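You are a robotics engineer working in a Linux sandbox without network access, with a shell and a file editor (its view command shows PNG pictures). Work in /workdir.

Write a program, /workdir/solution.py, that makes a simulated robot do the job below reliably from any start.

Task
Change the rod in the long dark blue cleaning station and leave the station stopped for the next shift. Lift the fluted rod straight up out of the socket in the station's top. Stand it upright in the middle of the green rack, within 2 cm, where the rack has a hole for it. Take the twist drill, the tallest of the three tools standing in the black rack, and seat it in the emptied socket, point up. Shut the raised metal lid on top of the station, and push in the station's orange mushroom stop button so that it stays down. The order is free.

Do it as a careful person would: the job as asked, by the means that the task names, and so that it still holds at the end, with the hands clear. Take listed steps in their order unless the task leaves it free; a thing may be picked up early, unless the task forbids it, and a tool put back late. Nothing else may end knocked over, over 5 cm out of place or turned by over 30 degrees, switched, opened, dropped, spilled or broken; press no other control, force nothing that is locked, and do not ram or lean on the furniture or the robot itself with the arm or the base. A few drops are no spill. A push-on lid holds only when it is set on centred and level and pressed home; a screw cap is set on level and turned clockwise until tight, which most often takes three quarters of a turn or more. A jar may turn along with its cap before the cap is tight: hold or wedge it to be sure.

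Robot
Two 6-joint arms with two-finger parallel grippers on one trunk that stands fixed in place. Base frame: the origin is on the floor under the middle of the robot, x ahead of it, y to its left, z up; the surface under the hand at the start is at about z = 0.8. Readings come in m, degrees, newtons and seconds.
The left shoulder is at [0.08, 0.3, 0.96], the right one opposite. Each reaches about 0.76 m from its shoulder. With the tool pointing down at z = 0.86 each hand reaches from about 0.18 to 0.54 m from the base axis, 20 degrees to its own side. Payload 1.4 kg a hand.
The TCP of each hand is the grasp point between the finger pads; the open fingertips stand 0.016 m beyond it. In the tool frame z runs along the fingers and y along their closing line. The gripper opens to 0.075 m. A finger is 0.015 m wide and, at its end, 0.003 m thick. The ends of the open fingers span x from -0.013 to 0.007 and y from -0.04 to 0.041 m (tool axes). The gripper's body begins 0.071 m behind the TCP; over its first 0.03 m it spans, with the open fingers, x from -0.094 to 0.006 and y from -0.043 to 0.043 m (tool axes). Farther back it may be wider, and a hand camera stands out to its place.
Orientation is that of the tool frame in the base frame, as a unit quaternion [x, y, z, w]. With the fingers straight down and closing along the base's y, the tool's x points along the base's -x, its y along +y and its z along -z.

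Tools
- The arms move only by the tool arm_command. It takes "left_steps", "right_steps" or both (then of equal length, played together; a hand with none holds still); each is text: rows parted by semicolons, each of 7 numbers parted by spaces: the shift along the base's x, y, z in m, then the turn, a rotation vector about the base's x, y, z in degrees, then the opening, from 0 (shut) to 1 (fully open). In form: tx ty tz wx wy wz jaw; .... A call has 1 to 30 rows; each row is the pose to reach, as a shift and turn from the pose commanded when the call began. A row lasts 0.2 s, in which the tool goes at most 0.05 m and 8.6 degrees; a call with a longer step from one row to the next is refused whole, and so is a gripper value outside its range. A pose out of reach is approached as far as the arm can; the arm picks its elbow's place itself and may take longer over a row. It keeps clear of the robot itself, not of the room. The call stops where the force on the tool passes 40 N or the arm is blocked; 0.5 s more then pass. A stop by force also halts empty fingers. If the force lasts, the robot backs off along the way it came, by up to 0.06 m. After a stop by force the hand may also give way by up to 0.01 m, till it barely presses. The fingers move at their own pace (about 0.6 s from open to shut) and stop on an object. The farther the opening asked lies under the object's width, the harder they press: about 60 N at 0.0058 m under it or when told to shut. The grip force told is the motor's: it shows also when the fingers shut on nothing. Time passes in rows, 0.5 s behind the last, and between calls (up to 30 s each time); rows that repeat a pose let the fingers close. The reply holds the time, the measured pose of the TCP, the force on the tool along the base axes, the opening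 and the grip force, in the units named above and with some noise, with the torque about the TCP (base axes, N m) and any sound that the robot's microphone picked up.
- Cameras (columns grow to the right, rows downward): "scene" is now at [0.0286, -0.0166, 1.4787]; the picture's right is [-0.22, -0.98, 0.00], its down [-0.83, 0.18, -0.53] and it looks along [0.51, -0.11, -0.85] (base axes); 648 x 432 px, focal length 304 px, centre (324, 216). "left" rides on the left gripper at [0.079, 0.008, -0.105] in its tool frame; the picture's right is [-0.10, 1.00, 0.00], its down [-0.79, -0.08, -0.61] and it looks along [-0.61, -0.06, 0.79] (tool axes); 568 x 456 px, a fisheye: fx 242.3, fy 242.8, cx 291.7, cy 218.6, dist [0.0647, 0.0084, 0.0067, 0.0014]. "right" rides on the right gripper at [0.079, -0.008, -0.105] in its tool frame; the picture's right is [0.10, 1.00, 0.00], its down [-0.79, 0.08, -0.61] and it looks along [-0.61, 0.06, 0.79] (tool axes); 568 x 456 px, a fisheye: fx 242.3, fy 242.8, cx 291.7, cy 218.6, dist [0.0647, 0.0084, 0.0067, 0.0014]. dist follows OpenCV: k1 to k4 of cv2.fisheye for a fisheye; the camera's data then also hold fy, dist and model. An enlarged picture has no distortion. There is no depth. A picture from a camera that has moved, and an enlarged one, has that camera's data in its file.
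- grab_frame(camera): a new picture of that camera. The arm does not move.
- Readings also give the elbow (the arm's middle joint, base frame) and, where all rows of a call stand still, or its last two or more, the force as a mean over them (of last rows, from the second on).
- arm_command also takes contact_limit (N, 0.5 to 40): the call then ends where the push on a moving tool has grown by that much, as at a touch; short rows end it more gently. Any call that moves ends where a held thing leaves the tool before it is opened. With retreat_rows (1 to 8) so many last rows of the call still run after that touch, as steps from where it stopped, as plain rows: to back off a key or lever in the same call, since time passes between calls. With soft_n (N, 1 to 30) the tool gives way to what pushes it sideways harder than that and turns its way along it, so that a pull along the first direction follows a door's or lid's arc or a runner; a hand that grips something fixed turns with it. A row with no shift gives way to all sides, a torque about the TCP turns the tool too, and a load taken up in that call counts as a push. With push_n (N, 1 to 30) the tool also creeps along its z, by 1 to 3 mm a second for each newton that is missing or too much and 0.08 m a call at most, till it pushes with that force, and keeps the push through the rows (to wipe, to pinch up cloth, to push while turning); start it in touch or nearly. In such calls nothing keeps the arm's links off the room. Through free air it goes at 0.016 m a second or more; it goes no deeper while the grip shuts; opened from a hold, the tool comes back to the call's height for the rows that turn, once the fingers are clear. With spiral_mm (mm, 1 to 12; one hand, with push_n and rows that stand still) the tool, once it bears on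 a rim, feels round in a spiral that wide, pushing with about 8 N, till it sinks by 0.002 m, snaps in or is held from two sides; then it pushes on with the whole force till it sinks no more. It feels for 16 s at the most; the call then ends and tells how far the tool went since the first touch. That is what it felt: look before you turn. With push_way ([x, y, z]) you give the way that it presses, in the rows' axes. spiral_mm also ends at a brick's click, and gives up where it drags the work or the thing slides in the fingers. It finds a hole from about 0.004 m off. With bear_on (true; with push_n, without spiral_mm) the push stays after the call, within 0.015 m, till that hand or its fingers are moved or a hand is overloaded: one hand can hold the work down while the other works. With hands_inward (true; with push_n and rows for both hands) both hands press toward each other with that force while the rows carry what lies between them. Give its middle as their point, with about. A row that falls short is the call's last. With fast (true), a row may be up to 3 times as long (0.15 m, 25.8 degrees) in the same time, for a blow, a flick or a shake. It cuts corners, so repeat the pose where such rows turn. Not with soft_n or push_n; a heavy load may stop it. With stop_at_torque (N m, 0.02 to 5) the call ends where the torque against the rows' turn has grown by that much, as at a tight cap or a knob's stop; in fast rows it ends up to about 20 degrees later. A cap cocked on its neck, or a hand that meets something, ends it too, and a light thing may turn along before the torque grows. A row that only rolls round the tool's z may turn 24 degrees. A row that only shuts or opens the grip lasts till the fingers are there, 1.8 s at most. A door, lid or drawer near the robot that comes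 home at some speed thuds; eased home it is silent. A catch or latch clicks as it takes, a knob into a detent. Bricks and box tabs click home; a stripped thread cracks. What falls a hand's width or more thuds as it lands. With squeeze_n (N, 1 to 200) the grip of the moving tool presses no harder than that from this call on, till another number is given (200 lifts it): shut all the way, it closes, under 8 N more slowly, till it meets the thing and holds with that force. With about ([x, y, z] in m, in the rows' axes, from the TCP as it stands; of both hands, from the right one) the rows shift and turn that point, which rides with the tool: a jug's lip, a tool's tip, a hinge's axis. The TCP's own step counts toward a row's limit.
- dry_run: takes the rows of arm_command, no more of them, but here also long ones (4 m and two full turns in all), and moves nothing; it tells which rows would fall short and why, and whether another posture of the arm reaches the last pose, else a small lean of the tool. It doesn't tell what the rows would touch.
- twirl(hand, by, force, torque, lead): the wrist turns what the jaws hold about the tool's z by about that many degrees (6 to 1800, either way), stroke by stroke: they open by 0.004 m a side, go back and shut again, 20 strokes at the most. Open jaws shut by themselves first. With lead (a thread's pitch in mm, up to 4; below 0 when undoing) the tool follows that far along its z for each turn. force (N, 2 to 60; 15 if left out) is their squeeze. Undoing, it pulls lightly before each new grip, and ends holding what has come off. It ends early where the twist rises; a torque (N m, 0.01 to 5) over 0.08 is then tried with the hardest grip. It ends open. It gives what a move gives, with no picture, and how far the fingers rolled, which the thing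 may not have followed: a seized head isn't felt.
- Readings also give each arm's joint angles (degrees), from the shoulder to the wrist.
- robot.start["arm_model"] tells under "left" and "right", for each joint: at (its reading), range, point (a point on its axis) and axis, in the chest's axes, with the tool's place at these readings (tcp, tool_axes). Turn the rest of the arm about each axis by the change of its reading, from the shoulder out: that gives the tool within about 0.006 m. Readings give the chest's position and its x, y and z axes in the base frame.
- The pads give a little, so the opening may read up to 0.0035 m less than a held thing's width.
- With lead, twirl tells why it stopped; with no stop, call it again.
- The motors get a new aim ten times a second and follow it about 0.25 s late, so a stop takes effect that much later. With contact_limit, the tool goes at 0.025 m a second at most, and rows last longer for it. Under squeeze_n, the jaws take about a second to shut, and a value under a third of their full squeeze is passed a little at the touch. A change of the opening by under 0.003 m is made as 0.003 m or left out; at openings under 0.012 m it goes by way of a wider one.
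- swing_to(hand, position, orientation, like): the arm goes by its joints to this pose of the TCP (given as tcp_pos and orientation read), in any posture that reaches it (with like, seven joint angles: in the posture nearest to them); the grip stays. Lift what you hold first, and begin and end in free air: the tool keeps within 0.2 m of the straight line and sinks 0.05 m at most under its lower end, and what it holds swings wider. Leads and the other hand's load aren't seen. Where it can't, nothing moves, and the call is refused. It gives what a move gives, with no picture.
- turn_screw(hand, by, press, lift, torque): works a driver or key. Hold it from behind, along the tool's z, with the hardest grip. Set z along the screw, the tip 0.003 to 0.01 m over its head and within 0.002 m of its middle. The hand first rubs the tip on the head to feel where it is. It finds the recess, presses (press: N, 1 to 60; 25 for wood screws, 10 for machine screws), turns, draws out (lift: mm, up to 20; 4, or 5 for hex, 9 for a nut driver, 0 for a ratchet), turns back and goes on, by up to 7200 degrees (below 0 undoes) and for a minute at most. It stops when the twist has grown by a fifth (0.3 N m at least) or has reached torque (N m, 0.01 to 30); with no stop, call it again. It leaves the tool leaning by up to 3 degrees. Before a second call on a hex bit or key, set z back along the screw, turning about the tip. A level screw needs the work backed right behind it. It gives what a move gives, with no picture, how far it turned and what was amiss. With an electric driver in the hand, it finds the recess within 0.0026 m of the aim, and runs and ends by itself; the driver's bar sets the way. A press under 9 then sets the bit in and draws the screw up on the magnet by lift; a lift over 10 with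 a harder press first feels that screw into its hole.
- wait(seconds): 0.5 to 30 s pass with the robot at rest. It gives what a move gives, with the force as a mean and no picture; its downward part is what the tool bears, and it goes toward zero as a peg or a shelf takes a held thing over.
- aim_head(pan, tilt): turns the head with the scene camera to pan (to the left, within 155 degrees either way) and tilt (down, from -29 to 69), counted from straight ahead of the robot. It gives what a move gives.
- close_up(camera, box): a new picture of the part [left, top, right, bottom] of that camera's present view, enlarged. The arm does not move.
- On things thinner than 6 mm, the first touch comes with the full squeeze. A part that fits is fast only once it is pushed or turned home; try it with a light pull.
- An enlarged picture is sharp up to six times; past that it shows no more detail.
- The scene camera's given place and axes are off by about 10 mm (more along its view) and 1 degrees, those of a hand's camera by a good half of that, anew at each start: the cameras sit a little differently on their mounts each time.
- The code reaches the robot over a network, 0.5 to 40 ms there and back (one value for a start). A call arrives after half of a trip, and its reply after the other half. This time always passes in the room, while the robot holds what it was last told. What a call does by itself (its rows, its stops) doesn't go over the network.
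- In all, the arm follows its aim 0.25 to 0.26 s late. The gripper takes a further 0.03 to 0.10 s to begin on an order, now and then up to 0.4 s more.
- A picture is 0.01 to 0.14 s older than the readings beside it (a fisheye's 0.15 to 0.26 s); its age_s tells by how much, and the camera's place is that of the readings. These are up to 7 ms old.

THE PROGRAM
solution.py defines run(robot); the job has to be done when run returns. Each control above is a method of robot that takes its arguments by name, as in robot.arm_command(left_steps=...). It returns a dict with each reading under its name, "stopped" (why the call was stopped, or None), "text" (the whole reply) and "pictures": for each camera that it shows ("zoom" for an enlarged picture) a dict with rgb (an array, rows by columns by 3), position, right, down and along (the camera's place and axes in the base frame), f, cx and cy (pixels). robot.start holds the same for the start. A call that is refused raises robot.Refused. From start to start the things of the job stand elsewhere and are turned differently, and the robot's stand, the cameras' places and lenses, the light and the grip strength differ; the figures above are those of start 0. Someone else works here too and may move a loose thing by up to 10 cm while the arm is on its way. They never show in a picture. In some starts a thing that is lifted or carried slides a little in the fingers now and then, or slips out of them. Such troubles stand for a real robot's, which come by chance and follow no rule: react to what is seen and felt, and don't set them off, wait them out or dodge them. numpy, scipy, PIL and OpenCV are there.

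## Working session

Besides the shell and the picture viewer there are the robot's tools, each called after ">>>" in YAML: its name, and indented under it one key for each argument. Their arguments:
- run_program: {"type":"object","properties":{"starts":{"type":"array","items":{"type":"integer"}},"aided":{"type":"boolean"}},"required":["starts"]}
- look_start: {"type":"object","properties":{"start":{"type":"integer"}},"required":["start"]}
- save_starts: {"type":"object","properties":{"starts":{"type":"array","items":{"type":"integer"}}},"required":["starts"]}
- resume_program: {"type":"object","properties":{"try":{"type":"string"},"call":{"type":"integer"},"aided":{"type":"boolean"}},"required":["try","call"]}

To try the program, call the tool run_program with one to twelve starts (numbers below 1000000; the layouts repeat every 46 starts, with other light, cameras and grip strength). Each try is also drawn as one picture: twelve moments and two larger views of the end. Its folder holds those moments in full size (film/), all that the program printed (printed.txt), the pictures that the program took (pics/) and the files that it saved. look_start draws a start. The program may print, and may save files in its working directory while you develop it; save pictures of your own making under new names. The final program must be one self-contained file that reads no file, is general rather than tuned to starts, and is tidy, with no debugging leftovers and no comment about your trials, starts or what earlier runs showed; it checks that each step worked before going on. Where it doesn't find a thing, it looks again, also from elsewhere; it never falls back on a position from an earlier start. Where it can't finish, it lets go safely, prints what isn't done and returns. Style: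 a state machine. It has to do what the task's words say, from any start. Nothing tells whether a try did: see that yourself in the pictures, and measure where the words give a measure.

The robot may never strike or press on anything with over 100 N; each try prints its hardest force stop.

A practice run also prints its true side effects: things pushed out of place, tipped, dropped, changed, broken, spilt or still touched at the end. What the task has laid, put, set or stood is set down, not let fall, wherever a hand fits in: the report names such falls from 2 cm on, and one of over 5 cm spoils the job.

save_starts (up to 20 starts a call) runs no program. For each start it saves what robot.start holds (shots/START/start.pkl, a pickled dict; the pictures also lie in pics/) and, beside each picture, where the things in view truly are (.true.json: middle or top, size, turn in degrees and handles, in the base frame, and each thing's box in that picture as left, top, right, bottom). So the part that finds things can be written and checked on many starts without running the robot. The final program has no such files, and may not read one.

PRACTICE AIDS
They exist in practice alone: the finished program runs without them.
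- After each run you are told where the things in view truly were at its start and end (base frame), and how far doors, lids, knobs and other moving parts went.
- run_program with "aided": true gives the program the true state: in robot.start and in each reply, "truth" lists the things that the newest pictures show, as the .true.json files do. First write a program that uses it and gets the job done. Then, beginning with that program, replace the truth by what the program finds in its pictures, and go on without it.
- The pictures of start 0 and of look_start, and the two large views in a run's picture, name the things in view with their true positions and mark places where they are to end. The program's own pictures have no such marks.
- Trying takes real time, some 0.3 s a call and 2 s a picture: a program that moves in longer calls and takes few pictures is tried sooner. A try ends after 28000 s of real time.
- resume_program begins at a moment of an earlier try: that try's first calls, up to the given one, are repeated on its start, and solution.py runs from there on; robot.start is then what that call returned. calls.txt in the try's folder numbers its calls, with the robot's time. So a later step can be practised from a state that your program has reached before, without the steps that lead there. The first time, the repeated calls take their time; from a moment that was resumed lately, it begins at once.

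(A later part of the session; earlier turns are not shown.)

>>> run_program:
  starts: [26,37,38,39,40,41,42,43,44,45,104,117]
  aided: true

```text
start 26: the program ran to its end; ended at 267 s after 195 calls; force stops 0; side effects: none; picture: runs/033_start26/film.png
truly, at the start (base frame, m): fluted ball-nose rod middle [0.742, 0.211, 0.906], turned 0.0 degrees; finished rod rack middle [0.401, 0.252, 0.817], turned -72.0 degrees; carbide drill middle [0.45, 0.063, 0.852], turned 141.0 degrees; station rod socket top [0.742, 0.211, 0.856], turned 0.0 degrees; demagnetiser lid middle [0.764, 0.16, 0.946], turned to 105.0 degrees (shut 0.0, open 105.0); station emergency stop middle [0.696, -0.187, 0.899], slid to 0.0 (shut 0.0, open 0.006); short end mill middle [0.376, 0.204, 0.844], turned -72.0 degrees; carbide rod blank middle [0.535, -0.208, 0.809], turned -90.0 degrees; green rod tray middle [0.535, 0.402, 0.808], turned 0.0 degrees; short end mill middle [0.412, 0.101, 0.844], turned 47.0 degrees; grey rod tray middle [0.535, -0.17, 0.808], turned 0.0 degrees; incoming rod rack middle [0.45, 0.082, 0.817], turned 0.0 degrees; short end mill middle [0.488, 0.063, 0.844], turned -125.0 degrees; thick end mill middle [0.535, 0.53, 0.81], turned -90.0 degrees; red rod tray middle [0.535, 0.542, 0.808], turned 0.0 degrees; gauge lifting lever middle [0.675, -0.61, 0.876], slid to -0.0 (shut 0.0, open 0.022)
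truly, at the end (base frame, m): fluted ball-nose rod middle [0.4, 0.252, 0.858], turned 3.0 degrees; finished rod rack middle [0.401, 0.252, 0.817], turned -72.0 degrees; carbide drill middle [0.742, 0.211, 0.901], turned 95.0 degrees; station rod socket top [0.742, 0.211, 0.856], turned 0.0 degrees; demagnetiser lid middle [0.764, 0.077, 0.874], turned to -0.0 degrees (shut 0.0, open 105.0); station emergency stop middle [0.696, -0.187, 0.893], slid to 0.006 (shut 0.0, open 0.006); tube cap middle [0.5, -0.715, 0.901], turned 0.0 degrees
truly, parts that move: demagnetiser lid turns from 0 (shut) to 105 (open) degrees: 105 at the start, -0 to 105 on the way, -0 at the end; station emergency stop slides from 0 (shut) to 6 (open) mm: 0 at the start, 0 to 6 on the way, 6 at the end; gauge lifting lever slides from 0 (shut) to 22 (open) mm: -0 at the start, -0 to -0 on the way, -0 at the end; station power selector turns from 0 (shut) to 60 (open) degrees: 60 at the start, 60 to 60 on the way, 60 at the end; blow button slides from 0 (shut) to 4 (open) mm: -0 at the start, -0 to -0 on the way, -0 at the end; stop button slides from 0 (shut) to 4 (open) mm: -0 at the start, -0 to -0 on the way, -0 at the end; demag button slides from 0 (shut) to 4 (open) mm: -0 at the start, -0 to -0 on the way, -0 at the end; reset button slides from 0 (shut) to 4 (open) mm: -0 at the start, -0 to -0 on the way, -0 at the end

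start 37: the program ran to its end; ended at 1345 s after 939 calls; force stops 81, the hardest at 40 N; side effects: none; picture: runs/033_start37/film.png
truly, at the start (base frame, m): fluted ball-nose rod middle [0.742, 0.061, 0.906], turned 0.0 degrees; finished rod rack middle [0.346, 0.17, 0.817], turned -96.0 degrees; carbide drill middle [0.45, -0.046, 0.852], turned 141.0 degrees; station rod socket top [0.742, 0.061, 0.856], turned 0.0 degrees; demagnetiser lid middle [0.764, 0.01, 0.946], turned to 105.0 degrees (shut 0.0, open 105.0); station emergency stop middle [0.696, -0.337, 0.899], slid to 0.0 (shut 0.0, open 0.006); green rod tray middle [0.535, 0.293, 0.808], turned 0.0 degrees; grey rod tray middle [0.535, -0.32, 0.808], turned 0.0 degrees; carbide rod blank middle [0.535, -0.358, 0.809], turned -90.0 degrees; short end mill middle [0.304, 0.136, 0.844], turned -96.0 degrees; thick end mill middle [0.535, 0.421, 0.81], turned -90.0 degrees; red rod tray middle [0.535, 0.433, 0.808], turned 0.0 degrees; short end mill middle [0.488, -0.046, 0.844], turned -125.0 degrees; incoming rod rack middle [0.45, -0.027, 0.817], turned 0.0 degrees; short end mill middle [0.412, -0.008, 0.844], turned 47.0 degrees; stop button middle [0.757, -0.311, 0.882], slid to -0.0 (shut 0.0, open 0.004)
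truly, at the end (base frame, m): fluted ball-nose rod middle [0.742, 0.061, 0.906], turned 0.0 degrees; finished rod rack middle [0.346, 0.17, 0.817], turned -96.0 degrees; carbide drill middle [0.428, 0.1, 0.805], turned 128.0 degrees; station rod socket top [0.742, 0.061, 0.856], turned 0.0 degrees; demagnetiser lid middle [0.764, -0.073, 0.874], turned to -0.0 degrees (shut 0.0, open 105.0); station emergency stop middle [0.696, -0.337, 0.893], slid to 0.006 (shut 0.0, open 0.006)
truly, parts that move: demagnetiser lid turns from 0 (shut) to 105 (open) degrees: 105 at the start, -0 to 105 on the way, -0 at the end; station emergency stop slides from 0 (shut) to 6 (open) mm: 0 at the start, 0 to 6 on the way, 6 at the end; stop button slides from 0 (shut) to 4 (open) mm: -0 at the start, -0 to -0 on the way, -0 at the end; blow button slides from 0 (shut) to 4 (open) mm: -0 at the start, -0 to -0 on the way, -0 at the end; station power selector turns from 0 (shut) to 60 (open) degrees: 60 at the start, 60 to 60 on the way, 60 at the end; gauge lifting lever slides from 0 (shut) to 22 (open) mm: -0 at the start, -0 to -0 on the way, -0 at the end; demag button slides from 0 (shut) to 4 (open) mm: -0 at the start, -0 to -0 on the way, -0 at the end; reset button slides from 0 (shut) to 4 (open) mm: -0 at the start, -0 to -0 on the way, -0 at the end
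w the measured one
take_piece: the socket was lost from view
take_piece: the left arm was stopped: stopped in row 9 (left hand): the arm was blocked; the commanded pose is now the measured one
take_piece: the socket was lost from view
take_piece: the left arm was stopped: stopped in row 10 (left hand): the arm was blocked; the commanded pose is now the measured one
seek_piece: the rod was not found on the bench
set_piece: the left arm was stopped: stopped in row 25 (left hand): the force on the tool passed its limit at 40 N (the readings are from after the stop); the commanded pose is now the measured one
set_piece: the left arm was stopped: stopped in row 2 (left hand): the force on the tool passed its limit at 40 N (the readings are from after the stop); the commanded pose is now the measured one
put_back: the hole of the black rack was not found
/tmp/prog_9229.py:711: RuntimeWarning: Mean of empty slice.
  ripple = np.linalg.norm(ndimage.gaussian_filter(core, (1.5, 0.7, 0), order=(1, 0, 0)), axis=-1).mean(1)
  return _methods._mean(a, axis=axis, dtype=dtype,
  ret = ret.dtype.type(ret / rcount)
fetch_piece: the drill was not made out where it lies
seek_piece: the left arm was stopped: stopped in row 2 (left hand): the force on the tool passed its limit at 40 N (the readings are from after the stop); the commanded pose is now the measured one
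find_piece: the left arm was stopped: stopped in row 3 (left hand): the force on the tool passed its limit at 40 N (the readings are from after the stop); the commanded pose is now the measured one
take_piece: the black rack was lost from view
fetch_piece: the fingers missed the drill
fetch_piece: the fingers missed the drill
fetch_piece: the fingers missed the drill
fetch_piece: the fingers missed the drill
fetch_piece: the fingers missed the drill
fetch_piece: the fingers missed the drill
fetch_piece: the fingers missed the drill
fetch_piece: the fingers missed the drill
fetch_piece: the fingers missed the drill
fetch_piece: the fingers missed the drill
fetch_piece: the fingers missed the drill
Not done: the rod is not in the green rack.
Not done: the drill is not in the socket.

start 38: the program ran to its end; ended at 285 s after 202 calls; force stops 0; side effects: none; picture: runs/033_start38/film.png
truly, at the start (base frame, m): fluted ball-nose rod middle [0.742, 0.061, 0.906], turned 0.0 degrees; finished rod rack middle [0.328, 0.173, 0.817], turned 35.0 degrees; carbide drill middle [0.418, -0.119, 0.852], turned 141.0 degrees; station rod socket top [0.742, 0.061, 0.856], turned 0.0 degrees; demagnetiser lid middle [0.764, 0.01, 0.946], turned to 105.0 degrees (shut 0.0, open 105.0); station emergency stop middle [0.696, -0.337, 0.899], slid to 0.0 (shut 0.0, open 0.006); thick end mill middle [0.503, 0.348, 0.81], turned -90.0 degrees; red rod tray middle [0.503, 0.36, 0.808], turned 0.0 degrees; short end mill middle [0.381, 0.164, 0.844], turned 35.0 degrees; green rod tray middle [0.503, 0.22, 0.808], turned 0.0 degrees; grey rod tray middle [0.535, -0.32, 0.808], turned 0.0 degrees; carbide rod blank middle [0.535, -0.358, 0.809], turned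 -90.0 degrees; short end mill middle [0.456, -0.119, 0.844], turned -125.0 degrees; incoming rod rack middle [0.418, -0.1, 0.817], turned 0.0 degrees; short end mill middle [0.38, -0.081, 0.844], turned 47.0 degrees
truly, at the end (base frame, m): fluted ball-nose rod middle [0.328, 0.173, 0.858], turned -72.0 degrees; finished rod rack middle [0.328, 0.173, 0.817], turned 35.0 degrees; carbide drill middle [0.742, 0.061, 0.901], turned -168.0 degrees; station rod socket top [0.742, 0.061, 0.856], turned 0.0 degrees; demagnetiser lid middle [0.764, -0.073, 0.874], turned to -0.0 degrees (shut 0.0, open 105.0); station emergency stop middle [0.696, -0.337, 0.893], slid to 0.006 (shut 0.0, open 0.006)
truly, parts that move: demagnetiser lid turns from 0 (shut) to 105 (open) degrees: 105 at the start, -0 to 105 on the way, -0 at the end; station emergency stop slides from 0 (shut) to 6 (open) mm: 0 at the start, 0 to 6 on the way, 6 at the end; station power selector turns from 0 (shut) to 60 (open) degrees: 60 at the start, 60 to 60 on the way, 60 at the end; gauge lifting lever slides from 0 (shut) to 22 (open) mm: -0 at the start, -0 to -0 on the way, -0 at the end; stop button slides from 0 (shut) to 4 (open) mm: -0 at the start, -0 to -0 on the way, -0 at the end; blow button slides from 0 (shut) to 4 (open) mm: -0 at the start, -0 to -0 on the way, -0 at the end; demag button slides from 0 (shut) to 4 (open) mm: -0 at the start, -0 to -0 on the way, -0 at the end; reset button slides from 0 (shut) to 4 (open) mm: -0 at the start, -0 to -0 on the way, -0 at the end

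start 39: the program ran to its end; ended at 292 s after 217 calls; force stops 0; side effects: none; picture: runs/033_start39/film.png
truly, at the start (base frame, m): fluted ball-nose rod middle [0.742, 0.061, 0.906], turned 0.0 degrees; finished rod rack middle [0.35, 0.214, 0.817], turned 32.0 degrees; carbide drill middle [0.45, -0.074, 0.852], turned 141.0 degrees; station rod socket top [0.742, 0.061, 0.856], turned 0.0 degrees; demagnetiser lid middle [0.764, 0.01, 0.946], turned to 105.0 degrees (shut 0.0, open 105.0); station emergency stop middle [0.696, -0.337, 0.899], slid to 0.0 (shut 0.0, open 0.006); short end mill middle [0.402, 0.202, 0.844], turned 32.0 degrees; grey rod tray middle [0.535, -0.32, 0.808], turned 0.0 degrees; green rod tray middle [0.535, 0.265, 0.808], turned 0.0 degrees; carbide rod blank middle [0.535, -0.358, 0.809], turned -90.0 degrees; thick end mill middle [0.535, 0.393, 0.81], turned -90.0 degrees; red rod tray middle [0.535, 0.405, 0.808], turned 0.0 degrees; short end mill middle [0.488, -0.074, 0.844], turned -125.0 degrees; incoming rod rack middle [0.45, -0.055, 0.817], turned 0.0 degrees; short end mill middle [0.412, -0.036, 0.844], turned 47.0 degrees
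truly, at the end (base frame, m): fluted ball-nose rod middle [0.349, 0.214, 0.858], turned -23.0 degrees; finished rod rack middle [0.35, 0.214, 0.817], turned 32.0 degrees; carbide drill middle [0.742, 0.061, 0.901], turned -124.0 degrees; station rod socket top [0.742, 0.061, 0.856], turned 0.0 degrees; demagnetiser lid middle [0.764, -0.073, 0.874], turned to -0.0 degrees (shut 0.0, open 105.0); station emergency stop middle [0.696, -0.337, 0.893], slid to 0.006 (shut 0.0, open 0.006)
truly, parts that move: demagnetiser lid turns from 0 (shut) to 105 (open) degrees: 105 at the start, -0 to 105 on the way, -0 at the end; station emergency stop slides from 0 (shut) to 6 (open) mm: 0 at the start, 0 to 6 on the way, 6 at the end; station power selector turns from 0 (shut) to 60 (open) degrees: 60 at the start, 60 to 60 on the way, 60 at the end; gauge lifting lever slides from 0 (shut) to 22 (open) mm: -0 at the start, -0 to -0 on the way, -0 at the end; blow button slides from 0 (shut) to 4 (open) mm: -0 at the start, -0 to -0 on the way, -0 at the end; stop button slides from 0 (shut) to 4 (open) mm: -0 at the start, -0 to -0 on the way, -0 at the end; demag button slides from 0 (shut) to 4 (open) mm: -0 at the start, -0 to -0 on the way, -0 at the end; reset button slides from 0 (shut) to 4 (open) mm: -0 at the start, -0 to -0 on the way, -0 at the end

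start 40: the program ran to its end; ended at 266 s after 191 calls; force stops 0; side effects: none; picture: runs/033_start40/film.png
truly, at the start (base frame, m): fluted ball-nose rod middle [0.742, 0.211, 0.906], turned 0.0 degrees; finished rod rack middle [0.389, 0.223, 0.817], turned -15.0 degrees; carbide drill middle [0.322, 0.031, 0.852], turned 141.0 degrees; station rod socket top [0.742, 0.211, 0.856], turned 0.0 degrees; demagnetiser lid middle [0.764, 0.16, 0.946], turned to 105.0 degrees (shut 0.0, open 105.0); station emergency stop middle [0.696, -0.187, 0.899], slid to 0.0 (shut 0.0, open 0.006); green rod tray middle [0.407, 0.37, 0.808], turned 0.0 degrees; short end mill middle [0.416, 0.176, 0.844], turned -15.0 degrees; carbide rod blank middle [0.535, -0.208, 0.809], turned -90.0 degrees; grey rod tray middle [0.535, -0.17, 0.808], turned 0.0 degrees; thick end mill middle [0.407, 0.498, 0.81], turned -90.0 degrees; red rod tray middle [0.407, 0.51, 0.808], turned 0.0 degrees; short end mill middle [0.284, 0.069, 0.844], turned 47.0 degrees; incoming rod rack middle [0.322, 0.05, 0.817], turned 0.0 degrees; short end mill middle [0.36, 0.031, 0.844], turned -125.0 degrees; gauge lifting lever middle [0.675, -0.61, 0.876], slid to -0.0 (shut 0.0, open 0.022)
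truly, at the end (base frame, m): fluted ball-nose rod middle [0.389, 0.224, 0.858], turned -17.0 degrees; finished rod rack middle [0.389, 0.223, 0.817], turned -15.0 degrees; carbide drill middle [0.742, 0.211, 0.901], turned 103.0 degrees; station rod socket top [0.742, 0.211, 0.856], turned 0.0 degrees; demagnetiser lid middle [0.764, 0.077, 0.874], turned to -0.0 degrees (shut 0.0, open 105.0); station emergency stop middle [0.696, -0.187, 0.893], slid to 0.006 (shut 0.0, open 0.006); thick end mill middle [0.407, 0.498, 0.81], turned -90.0 degrees; red rod tray middle [0.407, 0.51, 0.808], turned 0.0 degrees; green rod tray middle [0.407, 0.37, 0.808], turned 0.0 degrees; tube cap middle [0.5, -0.715, 0.901], turned 0.0 degrees
truly, parts that move: demagnetiser lid turns from 0 (shut) to 105 (open) degrees: 105 at the start, -0 to 105 on the way, -0 at the end; station emergency stop slides from 0 (shut) to 6 (open) mm: 0 at the start, 0 to 6 on the way, 6 at the end; gauge lifting lever slides from 0 (shut) to 22 (open) mm: -0 at the start, -0 to -0 on the way, -0 at the end; station power selector turns from 0 (shut) to 60 (open) degrees: 60 at the start, 60 to 60 on the way, 60 at the end; blow button slides from 0 (shut) to 4 (open) mm: -0 at the start, -0 to -0 on the way, -0 at the end; demag button slides from 0 (shut) to 4 (open) mm: -0 at the start, -0 to -0 on the way, -0 at the end; reset button slides from 0 (shut) to 4 (open) mm: -0 at the start, -0 to -0 on the way, -0 at the end; stop button slides from 0 (shut) to 4 (open) mm: -0 at the start, -0 to -0 on the way, -0 at the end

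start 41: the program ran to its end; ended at 269 s after 194 calls; force stops 0; side effects: none; picture: runs/033_start41/film.png
truly, at the start (base frame, m): fluted ball-nose rod middle [0.742, 0.061, 0.906], turned 0.0 degrees; finished rod rack middle [0.317, 0.081, 0.817], turned -177.0 degrees; carbide drill middle [0.264, -0.119, 0.852], turned 141.0 degrees; station rod socket top [0.742, 0.061, 0.856], turned 0.0 degrees; demagnetiser lid middle [0.764, 0.01, 0.946], turned to 105.0 degrees (shut 0.0, open 105.0); station emergency stop middle [0.696, -0.337, 0.899], slid to 0.0 (shut 0.0, open 0.006); thick end mill middle [0.349, 0.348, 0.81], turned -90.0 degrees; red rod tray middle [0.349, 0.36, 0.808], turned 0.0 degrees; green rod tray middle [0.349, 0.22, 0.808], turned 0.0 degrees; grey rod tray middle [0.535, -0.32, 0.808], turned 0.0 degrees; carbide rod blank middle [0.535, -0.358, 0.809], turned -90.0 degrees; short end mill middle [0.302, -0.119, 0.844], turned -125.0 degrees; short end mill middle [0.277, 0.117, 0.844], turned -177.0 degrees; incoming rod rack middle [0.264, -0.1, 0.817], turned 0.0 degrees; short end mill middle [0.226, -0.081, 0.844], turned 47.0 degrees
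truly, at the end (base frame, m): fluted ball-nose rod middle [0.317, 0.081, 0.858], turned 0.0 degrees; finished rod rack middle [0.317, 0.081, 0.817], turned -177.0 degrees; carbide drill middle [0.742, 0.061, 0.901], turned -169.0 degrees; station rod socket top [0.742, 0.061, 0.856], turned 0.0 degrees; demagnetiser lid middle [0.764, -0.073, 0.874], turned to -0.0 degrees (shut 0.0, open 105.0); station emergency stop middle [0.696, -0.337, 0.893], slid to 0.006 (shut 0.0, open 0.006); red rod tray middle [0.349, 0.36, 0.808], turned 0.0 degrees; thick end mill middle [0.349, 0.348, 0.81], turned -90.0 degrees
truly, parts that move: demagnetiser lid turns from 0 (shut) to 105 (open) degrees: 105 at the start, -0 to 105 on the way, -0 at the end; station emergency stop slides from 0 (shut) to 6 (open) mm: 0 at the start, 0 to 6 on the way, 6 at the end; station power selector turns from 0 (shut) to 60 (open) degrees: 60 at the start, 60 to 60 on the way, 60 at the end; gauge lifting lever slides from 0 (shut) to 22 (open) mm: -0 at the start, -0 to -0 on the way, -0 at the end; blow button slides from 0 (shut) to 4 (open) mm: -0 at the start, -0 to -0 on the way, -0 at the end; stop button slides from 0 (shut) to 4 (open) mm: -0 at the start, -0 to -0 on the way, -0 at the end; demag button slides from 0 (shut) to 4 (open) mm: -0 at the start, -0 to -0 on the way, -0 at the end; reset button slides from 0 (shut) to 4 (open) mm: -0 at the start, -0 to -0 on the way, -0 at the end

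start 42: the program ran to its end; ended at 276 s after 215 calls; force stops 0; side effects: none; picture: runs/033_start42/film.png
truly, at the start (base frame, m): fluted ball-nose rod middle [0.742, -0.139, 0.906], turned 0.0 degrees; finished rod rack middle [0.258, -0.105, 0.817], turned 61.0 degrees; carbide drill middle [0.347, -0.319, 0.852], turned 141.0 degrees; station rod socket top [0.742, -0.139, 0.856], turned 0.0 degrees; demagnetiser lid middle [0.764, -0.19, 0.946], turned to 105.0 degrees (shut 0.0, open 105.0); station emergency stop middle [0.696, -0.537, 0.899], slid to 0.0 (shut 0.0, open 0.006); short end mill middle [0.385, -0.319, 0.844], turned -125.0 degrees; incoming rod rack middle [0.347, -0.3, 0.817], turned 0.0 degrees; short end mill middle [0.309, -0.281, 0.844], turned 47.0 degrees; red rod tray middle [0.432, 0.16, 0.808], turned 0.0 degrees; thick end mill middle [0.432, 0.148, 0.81], turned -90.0 degrees; short end mill middle [0.31, -0.09, 0.844], turned 61.0 degrees; grey rod tray middle [0.535, -0.52, 0.808], turned 0.0 degrees; green rod tray middle [0.432, 0.02, 0.808], turned 0.0 degrees; carbide rod blank middle [0.535, -0.558, 0.809], turned -90.0 degrees; stop button middle [0.757, -0.511, 0.882], slid to -0.0 (shut 0.0, open 0.004)
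truly, at the end (base frame, m): fluted ball-nose rod middle [0.258, -0.105, 0.858], turned 70.0 degrees; finished rod rack middle [0.258, -0.105, 0.817], turned 61.0 degrees; carbide drill middle [0.742, -0.139, 0.901], turned 118.0 degrees; station rod socket top [0.742, -0.139, 0.856], turned 0.0 degrees; demagnetiser lid middle [0.764, -0.273, 0.874], turned to -0.0 degrees (shut 0.0, open 105.0); station emergency stop middle [0.696, -0.537, 0.893], slid to 0.006 (shut 0.0, open 0.006); short end mill middle [0.309, -0.281, 0.844], turned 47.0 degrees; short end mill middle [0.385, -0.319, 0.844], turned -125.0 degrees; incoming rod rack middle [0.347, -0.3, 0.817], turned 0.0 degrees
truly, parts that move: demagnetiser lid turns from 0 (shut) to 105 (open) degrees: 105 at the start, -0 to 105 on the way, -0 at the end; station emergency stop slides from 0 (shut) to 6 (open) mm: 0 at the start, 0 to 6 on the way, 6 at the end; stop button slides from 0 (shut) to 4 (open) mm: -0 at the start, -0 to -0 on the way, -0 at the end; station power selector turns from 0 (shut) to 60 (open) degrees: 60 at the start, 60 to 60 on the way, 60 at the end; gauge lifting lever slides from 0 (shut) to 22 (open) mm: -0 at the start, -0 to -0 on the way, -0 at the end; blow button slides from 0 (shut) to 4 (open) mm: -0 at the start, -0 to -0 on the way, -0 at the end; demag button slides from 0 (shut) to 4 (open) mm: -0 at the start, -0 to -0 on the way, -0 at the end; reset button slides from 0 (shut) to 4 (open) mm: -0 at the start, -0 to -0 on the way, -0 at the end

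start 43: the program ran to its end; ended at 296 s after 217 calls; force stops 0; side effects: none; picture: runs/033_start43/film.png
truly, at the start (base frame, m): fluted ball-nose rod middle [0.742, 0.061, 0.906], turned 0.0 degrees; finished rod rack middle [0.376, 0.107, 0.817], turned 28.0 degrees; carbide drill middle [0.45, -0.163, 0.852], turned 141.0 degrees; station rod socket top [0.742, 0.061, 0.856], turned 0.0 degrees; demagnetiser lid middle [0.764, 0.01, 0.946], turned to 105.0 degrees (shut 0.0, open 105.0); station emergency stop middle [0.696, -0.337, 0.899], slid to 0.0 (shut 0.0, open 0.006); thick end mill middle [0.535, 0.304, 0.81], turned -90.0 degrees; grey rod tray middle [0.535, -0.32, 0.808], turned 0.0 degrees; red rod tray middle [0.535, 0.316, 0.808], turned 0.0 degrees; carbide rod blank middle [0.535, -0.358, 0.809], turned -90.0 degrees; short end mill middle [0.488, -0.163, 0.844], turned -125.0 degrees; incoming rod rack middle [0.45, -0.144, 0.817], turned 0.0 degrees; short end mill middle [0.412, -0.125, 0.844], turned 47.0 degrees; green rod tray middle [0.535, 0.176, 0.808], turned 0.0 degrees; short end mill middle [0.427, 0.091, 0.844], turned 28.0 degrees
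truly, at the end (base frame, m): fluted ball-nose rod middle [0.375, 0.107, 0.858], turned -24.0 degrees; finished rod rack middle [0.376, 0.107, 0.817], turned 28.0 degrees; carbide drill middle [0.742, 0.061, 0.901], turned -167.0 degrees; station rod socket top [0.742, 0.061, 0.856], turned 0.0 degrees; demagnetiser lid middle [0.764, -0.073, 0.874], turned to -0.0 degrees (shut 0.0, open 105.0); station emergency stop middle [0.696, -0.337, 0.893], slid to 0.006 (shut 0.0, open 0.006)
truly, parts that move: demagnetiser lid turns from 0 (shut) to 105 (open) degrees: 105 at the start, -0 to 105 on the way, -0 at the end; station emergency stop slides from 0 (shut) to 6 (open) mm: 0 at the start, 0 to 6 on the way, 6 at the end; station power selector turns from 0 (shut) to 60 (open) degrees: 60 at the start, 60 to 60 on the way, 60 at the end; gauge lifting lever slides from 0 (shut) to 22 (open) mm: -0 at the start, -0 to -0 on the way, -0 at the end; blow button slides from 0 (shut) to 4 (open) mm: -0 at the start, -0 to -0 on the way, -0 at the end; stop button slides from 0 (shut) to 4 (open) mm: -0 at the start, -0 to -0 on the way, -0 at the end; demag button slides from 0 (shut) to 4 (open) mm: -0 at the start, -0 to -0 on the way, -0 at the end; reset button slides from 0 (shut) to 4 (open) mm: -0 at the start, -0 to -0 on the way, -0 at the end

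start 44: the program ran to its end; ended at 265 s after 193 calls; force stops 0; side effects: none; picture: runs/033_start44/film.png
truly, at the start (base frame, m): fluted ball-nose rod middle [0.742, 0.311, 0.906], turned 0.0 degrees; finished rod rack middle [0.438, 0.323, 0.817], turned -115.0 degrees; carbide drill middle [0.376, 0.131, 0.852], turned 141.0 degrees; station rod socket top [0.742, 0.311, 0.856], turned 0.0 degrees; demagnetiser lid middle [0.764, 0.26, 0.946], turned to 105.0 degrees (shut 0.0, open 105.0); station emergency stop middle [0.696, -0.087, 0.899], slid to 0.0 (shut 0.0, open 0.006); short end mill middle [0.388, 0.305, 0.844], turned -115.0 degrees; short end mill middle [0.338, 0.169, 0.844], turned 47.0 degrees; incoming rod rack middle [0.376, 0.15, 0.817], turned 0.0 degrees; short end mill middle [0.414, 0.131, 0.844], turned -125.0 degrees; green rod tray middle [0.461, 0.47, 0.808], turned 0.0 degrees; carbide rod blank middle [0.535, -0.108, 0.809], turned -90.0 degrees; grey rod tray middle [0.535, -0.07, 0.808], turned 0.0 degrees; thick end mill middle [0.461, 0.598, 0.81], turned -90.0 degrees; red rod tray middle [0.461, 0.61, 0.808], turned 0.0 degrees; tube cap middle [0.5, -0.615, 0.901], turned 0.0 degrees
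truly, at the end (base frame, m): fluted ball-nose rod middle [0.437, 0.323, 0.858], turned -46.0 degrees; finished rod rack middle [0.438, 0.323, 0.817], turned -115.0 degrees; carbide drill middle [0.743, 0.311, 0.901], turned 96.0 degrees; station rod socket top [0.742, 0.311, 0.856], turned 0.0 degrees; demagnetiser lid middle [0.764, 0.177, 0.874], turned to -0.0 degrees (shut 0.0, open 105.0); station emergency stop middle [0.696, -0.087, 0.893], slid to 0.006 (shut 0.0, open 0.006); tube cap middle [0.5, -0.615, 0.901], turned 0.0 degrees; thick end mill middle [0.461, 0.598, 0.81], turned -90.0 degrees; red rod tray middle [0.461, 0.61, 0.808], turned 0.0 degrees; packing tube middle [0.5, -0.615, 0.85], turned 0.0 degrees; short end mill middle [0.387, 0.305, 0.844], turned -115.0 degrees; green rod tray middle [0.461, 0.47, 0.808], turned 0.0 degrees
truly, parts that move: demagnetiser lid turns from 0 (shut) to 105 (open) degrees: 105 at the start, -0 to 105 on the way, -0 at the end; station emergency stop slides from 0 (shut) to 6 (open) mm: 0 at the start, 0 to 6 on the way, 6 at the end; gauge lifting lever slides from 0 (shut) to 22 (open) mm: -0 at the start, -0 to -0 on the way, -0 at the end; station power selector turns from 0 (shut) to 60 (open) degrees: 60 at the start, 60 to 60 on the way, 60 at the end; blow button slides from 0 (shut) to 4 (open) mm: -0 at the start, -0 to -0 on the way, -0 at the end; stop button slides from 0 (shut) to 4 (open) mm: -0 at the start, -0 to -0 on the way, -0 at the end; demag button slides from 0 (shut) to 4 (open) mm: -0 at the start, -0 to -0 on the way, -0 at the end; reset button slides from 0 (shut) to 4 (open) mm: -0 at the start, -0 to -0 on the way, -0 at the end

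start 45: the program ran to its end; ended at 276 s after 198 calls; force stops 0; side effects: none; picture: runs/033_start45/film.png
truly, at the start (base frame, m): fluted ball-nose rod middle [0.742, 0.161, 0.906], turned 0.0 degrees; finished rod rack middle [0.341, 0.157, 0.817], turned 76.0 degrees; carbide drill middle [0.45, -0.089, 0.852], turned 141.0 degrees; station rod socket top [0.742, 0.161, 0.856], turned 0.0 degrees; demagnetiser lid middle [0.764, 0.11, 0.946], turned to 105.0 degrees (shut 0.0, open 105.0); station emergency stop middle [0.696, -0.237, 0.899], slid to 0.0 (shut 0.0, open 0.006); short end mill middle [0.387, 0.184, 0.844], turned 76.0 degrees; carbide rod blank middle [0.535, -0.258, 0.809], turned -90.0 degrees; green rod tray middle [0.535, 0.25, 0.808], turned 0.0 degrees; thick end mill middle [0.535, 0.378, 0.81], turned -90.0 degrees; grey rod tray middle [0.535, -0.22, 0.808], turned 0.0 degrees; red rod tray middle [0.535, 0.39, 0.808], turned 0.0 degrees; short end mill middle [0.488, -0.089, 0.844], turned -125.0 degrees; incoming rod rack middle [0.45, -0.07, 0.817], turned 0.0 degrees; short end mill middle [0.412, -0.051, 0.844], turned 47.0 degrees
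truly, at the end (base frame, m): fluted ball-nose rod middle [0.341, 0.158, 0.858], turned 2.0 degrees; finished rod rack middle [0.341, 0.157, 0.817], turned 76.0 degrees; carbide drill middle [0.742, 0.161, 0.901], turned 106.0 degrees; station rod socket top [0.742, 0.161, 0.856], turned 0.0 degrees; demagnetiser lid middle [0.764, 0.027, 0.874], turned to -0.0 degrees (shut 0.0, open 105.0); station emergency stop middle [0.696, -0.237, 0.893], slid to 0.006 (shut 0.0, open 0.006); tube cap middle [0.5, -0.765, 0.901], turned 0.0 degrees
truly, parts that move: demagnetiser lid turns from 0 (shut) to 105 (open) degrees: 105 at the start, -0 to 105 on the way, -0 at the end; station emergency stop slides from 0 (shut) to 6 (open) mm: 0 at the start, 0 to 6 on the way, 6 at the end; station power selector turns from 0 (shut) to 60 (open) degrees: 60 at the start, 60 to 60 on the way, 60 at the end; gauge lifting lever slides from 0 (shut) to 22 (open) mm: -0 at the start, -0 to -0 on the way, -0 at the end; blow button slides from 0 (shut) to 4 (open) mm: -0 at the start, -0 to -0 on the way, -0 at the end; demag button slides from 0 (shut) to 4 (open) mm: -0 at the start, -0 to -0 on the way, -0 at the end; reset button slides from 0 (shut) to 4 (open) mm: -0 at the start, -0 to -0 on the way, -0 at the end; stop button slides from 0 (shut) to 4 (open) mm: -0 at the start, -0 to -0 on the way, -0 at the end

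start 104: the program ran to its end; ended at 252 s after 187 calls; force stops 0; side effects: none; picture: runs/033_start104/film.png
truly, at the start (base frame, m): fluted ball-nose rod middle [0.742, -0.139, 0.906], turned 0.0 degrees; finished rod rack middle [0.274, -0.101, 0.817], turned 97.0 degrees; carbide drill middle [0.371, -0.315, 0.852], turned 142.0 degrees; station rod socket top [0.742, -0.139, 0.856], turned 0.0 degrees; demagnetiser lid middle [0.764, -0.19, 0.946], turned to 105.0 degrees (shut 0.0, open 105.0); station emergency stop middle [0.696, -0.537, 0.899], slid to 0.0 (shut 0.0, open 0.006); short end mill middle [0.409, -0.315, 0.844], turned -124.0 degrees; incoming rod rack middle [0.37, -0.296, 0.817], turned 1.0 degrees; short end mill middle [0.332, -0.278, 0.844], turned 48.0 degrees; red rod tray middle [0.455, 0.16, 0.808], turned 0.0 degrees; thick end mill middle [0.455, 0.148, 0.81], turned -90.0 degrees; grey rod tray middle [0.535, -0.52, 0.808], turned 0.0 degrees; short end mill middle [0.307, -0.059, 0.844], turned 97.0 degrees; carbide rod blank middle [0.535, -0.558, 0.809], turned -90.0 degrees; green rod tray middle [0.455, 0.02, 0.808], turned 0.0 degrees; stop button middle [0.757, -0.511, 0.882], slid to -0.0 (shut 0.0, open 0.004)
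truly, at the end (base frame, m): fluted ball-nose rod middle [0.274, -0.102, 0.858], turned 62.0 degrees; finished rod rack middle [0.274, -0.101, 0.817], turned 97.0 degrees; carbide drill middle [0.742, -0.139, 0.901], turned 114.0 degrees; station rod socket top [0.742, -0.139, 0.856], turned 0.0 degrees; demagnetiser lid middle [0.764, -0.273, 0.874], turned to -0.0 degrees (shut 0.0, open 105.0); station emergency stop middle [0.696, -0.537, 0.893], slid to 0.006 (shut 0.0, open 0.006); short end mill middle [0.332, -0.278, 0.844], turned 48.0 degrees; incoming rod rack middle [0.37, -0.296, 0.817], turned 1.0 degrees; short end mill middle [0.409, -0.315, 0.844], turned -124.0 degrees
truly, parts that move: demagnetiser lid turns from 0 (shut) to 105 (open) degrees: 105 at the start, -0 to 105 on the way, -0 at the end; station emergency stop slides from 0 (shut) to 6 (open) mm: 0 at the start, 0 to 6 on the way, 6 at the end; stop button slides from 0 (shut) to 4 (open) mm: -0 at the start, -0 to -0 on the way, -0 at the end; station power selector turns from 0 (shut) to 60 (open) degrees: 60 at the start, 60 to 60 on the way, 60 at the end; gauge lifting lever slides from 0 (shut) to 22 (open) mm: -0 at the start, -0 to -0 on the way, -0 at the end; blow button slides from 0 (shut) to 4 (open) mm: -0 at the start, -0 to -0 on the way, -0 at the end; demag button slides from 0 (shut) to 4 (open) mm: -0 at the start, -0 to -0 on the way, -0 at the end; reset button slides from 0 (shut) to 4 (open) mm: -0 at the start, -0 to -0 on the way, -0 at the end

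start 117: the program ran to its end; ended at 315 s after 228 calls; force stops 0; side effects: none; picture: runs/033_start117/film.png
truly, at the start (base frame, m): fluted ball-nose rod middle [0.792, 0.311, 0.906], turned 0.0 degrees; finished rod rack middle [0.461, 0.315, 0.817], turned 18.0 degrees; carbide drill middle [0.433, 0.131, 0.852], turned 141.0 degrees; station rod socket top [0.792, 0.311, 0.856], turned 0.0 degrees; demagnetiser lid middle [0.814, 0.26, 0.946], turned to 105.0 degrees (shut 0.0, open 105.0); station emergency stop middle [0.746, -0.087, 0.899], slid to 0.0 (shut 0.0, open 0.006); short end mill middle [0.509, 0.291, 0.844], turned 18.0 degrees; short end mill middle [0.395, 0.169, 0.844], turned 47.0 degrees; incoming rod rack middle [0.433, 0.15, 0.817], turned 0.0 degrees; short end mill middle [0.471, 0.131, 0.844], turned -125.0 degrees; green rod tray middle [0.518, 0.47, 0.808], turned 0.0 degrees; carbide rod blank middle [0.585, -0.108, 0.809], turned -90.0 degrees; grey rod tray middle [0.585, -0.07, 0.808], turned 0.0 degrees; thick end mill middle [0.518, 0.598, 0.81], turned -90.0 degrees; red rod tray middle [0.518, 0.61, 0.808], turned 0.0 degrees; tube cap middle [0.55, -0.615, 0.901], turned 0.0 degrees
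truly, at the end (base frame, m): fluted ball-nose rod middle [0.461, 0.315, 0.858], turned 1.0 degrees; finished rod rack middle [0.461, 0.315, 0.817], turned 18.0 degrees; carbide drill middle [0.792, 0.311, 0.901], turned 82.0 degrees; station rod socket top [0.792, 0.311, 0.856], turned 0.0 degrees; demagnetiser lid middle [0.814, 0.177, 0.874], turned to -0.0 degrees (shut 0.0, open 105.0); station emergency stop middle [0.746, -0.087, 0.893], slid to 0.006 (shut 0.0, open 0.006); tube cap middle [0.55, -0.615, 0.901], turned 0.0 degrees
truly, parts that move: demagnetiser lid turns from 0 (shut) to 105 (open) degrees: 105 at the start, -0 to 105 on the way, -0 at the end; station emergency stop slides from 0 (shut) to 6 (open) mm: 0 at the start, 0 to 6 on the way, 6 at the end; gauge lifting lever slides from 0 (shut) to 22 (open) mm: -0 at the start, -0 to -0 on the way, -0 at the end; blow button slides from 0 (shut) to 4 (open) mm: -0 at the start, -0 to -0 on the way, -0 at the end; stop button slides from 0 (shut) to 4 (open) mm: -0 at the start, -0 to -0 on the way, -0 at the end; demag button slides from 0 (shut) to 4 (open) mm: -0 at the start, -0 to -0 on the way, -0 at the end; station power selector turns from 0 (shut) to 60 (open) degrees: 60 at the start, 60 to 60 on the way, 60 at the end; reset button slides from 0 (shut) to 4 (open) mm: -0 at the start, -0 to -0 on the way, -0 at the end
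take_piece: the left arm was stopped: stopped in row 5 (left hand): the held thing left the tool; the commanded pose is now the measured one
```

```bash
cd /workdir; head -110 runs/033_start37/dbg.txt | cut -c1-190
```

```text
0 DBG state next_part
0 DBG state begin
16 DBG state next_part
16 DBG state survey
18 DBG round 0.036 0.82 [-11.6   7.9  14.8]
23 DBG holes [ 6 16 16 15 16 16 16 16 16] [0.6 0.5 0.3]
28 DBG holes [16 16  8 16 16  6 11 16 16  5 16 16] [-1.7  0.2  3.6]
28 DBG state next_part
28 DBG state press_button
32 DBG round 0.036 0.83 [ 20.7   4.5 -13.8]
33 DBG round 0.036 0.83 [ 1.8  1.2 -0.6]
35 DBG round 0.036 0.82 [-3.1 -0.2  3.4]
35 DBG cap before 0.03080000000000005 40
38 DBG force 6 ['heard: click'] [ 0.005  -0.0008  0.0299]
41 DBG round 0.036 0.81 [1.2 0.9 0.3]
41 DBG cap after 0.024800000000000034
44 DBG state next_part
44 DBG state inspect
48 DBG holes [ 4 13 14 13 14 15 15 13 15] [-0.2  0.6  1.6]
48 DBG sighted green rack [ 20. -30.  11.]
48 DBG tools green rack {0: 0.046}
51 DBG holes [12 10  5  9 15  6 10 10  8  7 14 12] [ 0.8 -0.1  0.4]
51 DBG sighted black rack [-11.  -5.  -3.]
51 DBG tools black rack {2: 0.048, 5: 0.061, 9: 0.048}
51 DBG state next_part
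51 DBG state shut_lid
54 DBG round 0.01255 0.86 [-2.8  0.7  2.7]
54 DBG round 0.01255 0.21 [-14.9   5.9  10.7]
54 DBG round 0.01255 0.43 [ 7.4 -6.2 -4.7]
55 DBG round 0.01255 0.86 [ 4.2 -3.8 -2.1]
55 DBG round 0.01255 0.14 [ 33.3 -24.  -20.5]
59 DBG lid -0.065 []
60 DBG lid -0.095 []
61 DBG lid -0.11 ['heard: click']
62 DBG state next_part
62 DBG state choose_rod
73 DBG state take_piece
73 DBG plan [6.8 7.7 5.2 4.8 4.9 3.3 4.9 3.4 4.6 3.1 4.3 2.8] 0
80 DBG round 0.01255 0.11 [ 9.6 -2.3  3.4]
80 DBG round 0.01255 0.86 [ 9.9 -5.3  4. ]
81 take_piece: the left arm was stopped: stopped in row 6 (left hand): the force on the tool passed its limit at 40 N (the readings are from after the stop); the commanded pose is now the me
89 DBG state find_piece
91 DBG round 0.01255 0.58 [-25.8  13.3   9.4]
91 DBG round 0.01255 0.22 [ 42.3 -30.4 -43.3]
91 DBG round 0.01255 0.53 [12.5 -0.6 -7.7]
93 DBG round 0.01255 0.88 [14.5 -2.1 -7.3]
93 DBG round 0.01255 0.39 [-29.4   8.9  11.8]
93 DBG round 0.01255 0.32 [-17.4  12.   11.4]
94 DBG round 0.01255 0.85 [-12.6   2.4   7.6]
95 DBG stands [0.9643 0.8393] [np.float64(-4.7), np.float64(5.2)]
95 DBG state take_piece
95 DBG plan [7.2 8.2 5.2 4.8 4.9 3.3 4.9 3.4 4.6 3.1 4.3 2.8] 0
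99 DBG round 0.01255 0.0 [ 0. -0.  0.]
99 DBG round 0.01255 0.06 [ -0.2 -14.3  10.2]
99 DBG round 0.01255 0.15 [ -3.9 -13.2  22. ]
99 take_piece: the socket was lost from view
105 DBG state find_piece
107 DBG round 0.01255 0.5 [ 51.2 -28.5 -59. ]
107 DBG round 0.01255 0.21 [-35.   54.3  35.3]
107 DBG round 0.01255 0.31 [ 36.3 -26.4 -35. ]
109 DBG round 0.01255 0.86 [-1.9  1.   2.5]
109 DBG round 0.01255 0.35 [-63.   22.9  26.7]
109 DBG round 0.01255 0.38 [-6.2  1.9  2.8]
110 DBG round 0.01255 0.85 [ 2.8 -0.3 -0.3]
111 DBG stands [0.9902 0.8725] [np.float64(-5.1), np.float64(4.8)]
111 DBG state take_piece
111 DBG plan [7.2 8.2 5.2 4.8 4.9 3.3 4.9 3.4 4.6 3.1 4.3 2.8] 0
115 take_piece: the left arm was stopped: stopped in row 4 (left hand): the force on the tool passed its limit at 40 N (the readings are from after the stop); the commanded pose is now the m
120 DBG state find_piece
122 DBG round 0.01255 0.19 [-1.3  9.2  3.2]
122 DBG round 0.01255 0.33 [ 34.4 -24.2 -31.2]
122 DBG round 0.01255 0.24 [ 27.7 -25.9 -32.8]
124 DBG round 0.01255 0.86 [0.5 0.7 1. ]
124 DBG round 0.01255 0.43 [-53.8  19.5  19.1]
124 DBG round 0.01255 0.31 [-104.5   38.5   40.8]
125 DBG round 0.01255 0.86 [2.2 0.  0.3]
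126 DBG stands [0.9913 0.9043] [np.float64(-5.0), np.float64(4.9)]
126 DBG state take_piece
126 DBG plan [7.2 8.1 5.2 4.8 4.9 3.3 4.9 3.4 4.6 3.1 4.3 2.8] 0
132 DBG round 0.01255 0.1 [6.6 0.  5. ]
132 DBG round 0.01255 0.82 [16.2 -2.2  5.9]
133 take_piece: the left arm was stopped: stopped in row 5 (left hand): the force on the tool passed its limit at 40 N (the readings are from after the stop); the commanded pose is now the m
141 DBG state find_piece
143 DBG round 0.01255 0.6 [-22.6  10.4  10.4]
143 DBG round 0.01255 0.22 [ 21.1 -17.9 -26.3]
143 DBG round 0.01255 0.26 [-5.5  0.8  1.6]
145 DBG round 0.01255 0.86 [ 19.6  -2.8 -12.4]
145 DBG round 0.01255 0.4 [-16.8   3.9   7. ]
145 DBG round 0.01255 0.33 [-16.5   6.9  11.1]
146 DBG round 0.01255 0.85 [-23.6   4.5  12.7]
148 DBG round 0.01255 0.86 [-0.7  1.8  2.4]
148 DBG round 0.01255 0.17 [ 17.2 -14.5 -23.7]
148 DBG round 0.01255 0.39 [ 60.5 -28.6 -40. ]
149 DBG round 0.01255 0.86 [ 2.2  0.8 -0.2]
150 DBG stands [0.9205 0.8977] [np.float64(-4.9), np.float64(4.9)]
150 DBG state take_piece
150 DBG plan [5.4 6.3 5.2 4.8 4.9 3.3 4.9 3.4 4.6 3.1 4.3 2.8] 0
154 take_piece: the left arm was stopped: stopped in row 2 (left hand): the force on the tool passed its limit at 40 N (the readings are from after the stop); the commanded pose is now the m
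161 DBG state find_piece
163 DBG round 0.01255 0.12 [-5.4 13.2  8.4]
163 DBG round 0.01255 0.32 [ 33.2 -23.6 -31.1]
163 DBG round 0.01255 0.29 [ 18.1 -17.8 -22.3]
165 DBG round 0.01255 0.86 [-0.6  0.7  1.6]
165 DBG round 0.01255 0.43 [-50.1  18.1  17.8]
165 DBG round 0.01255 0.36 [-103.9   40.2   41. ]
166 DBG round 0.01255 0.85 [1.3 0.2 0.5]
167 DBG stands [0.9914 0.9483] [np.float64(-5.4), np.float64(4.6)]
167 DBG state take_piece
167 DBG plan [7.2 8.1 5.2 4.8 4.9 3.3 4.9 3.4 4.6 3.1 4.3 2.8] 0
171 DBG round 0.01255 0.04 [-0.9 -2.1  8.1]
```

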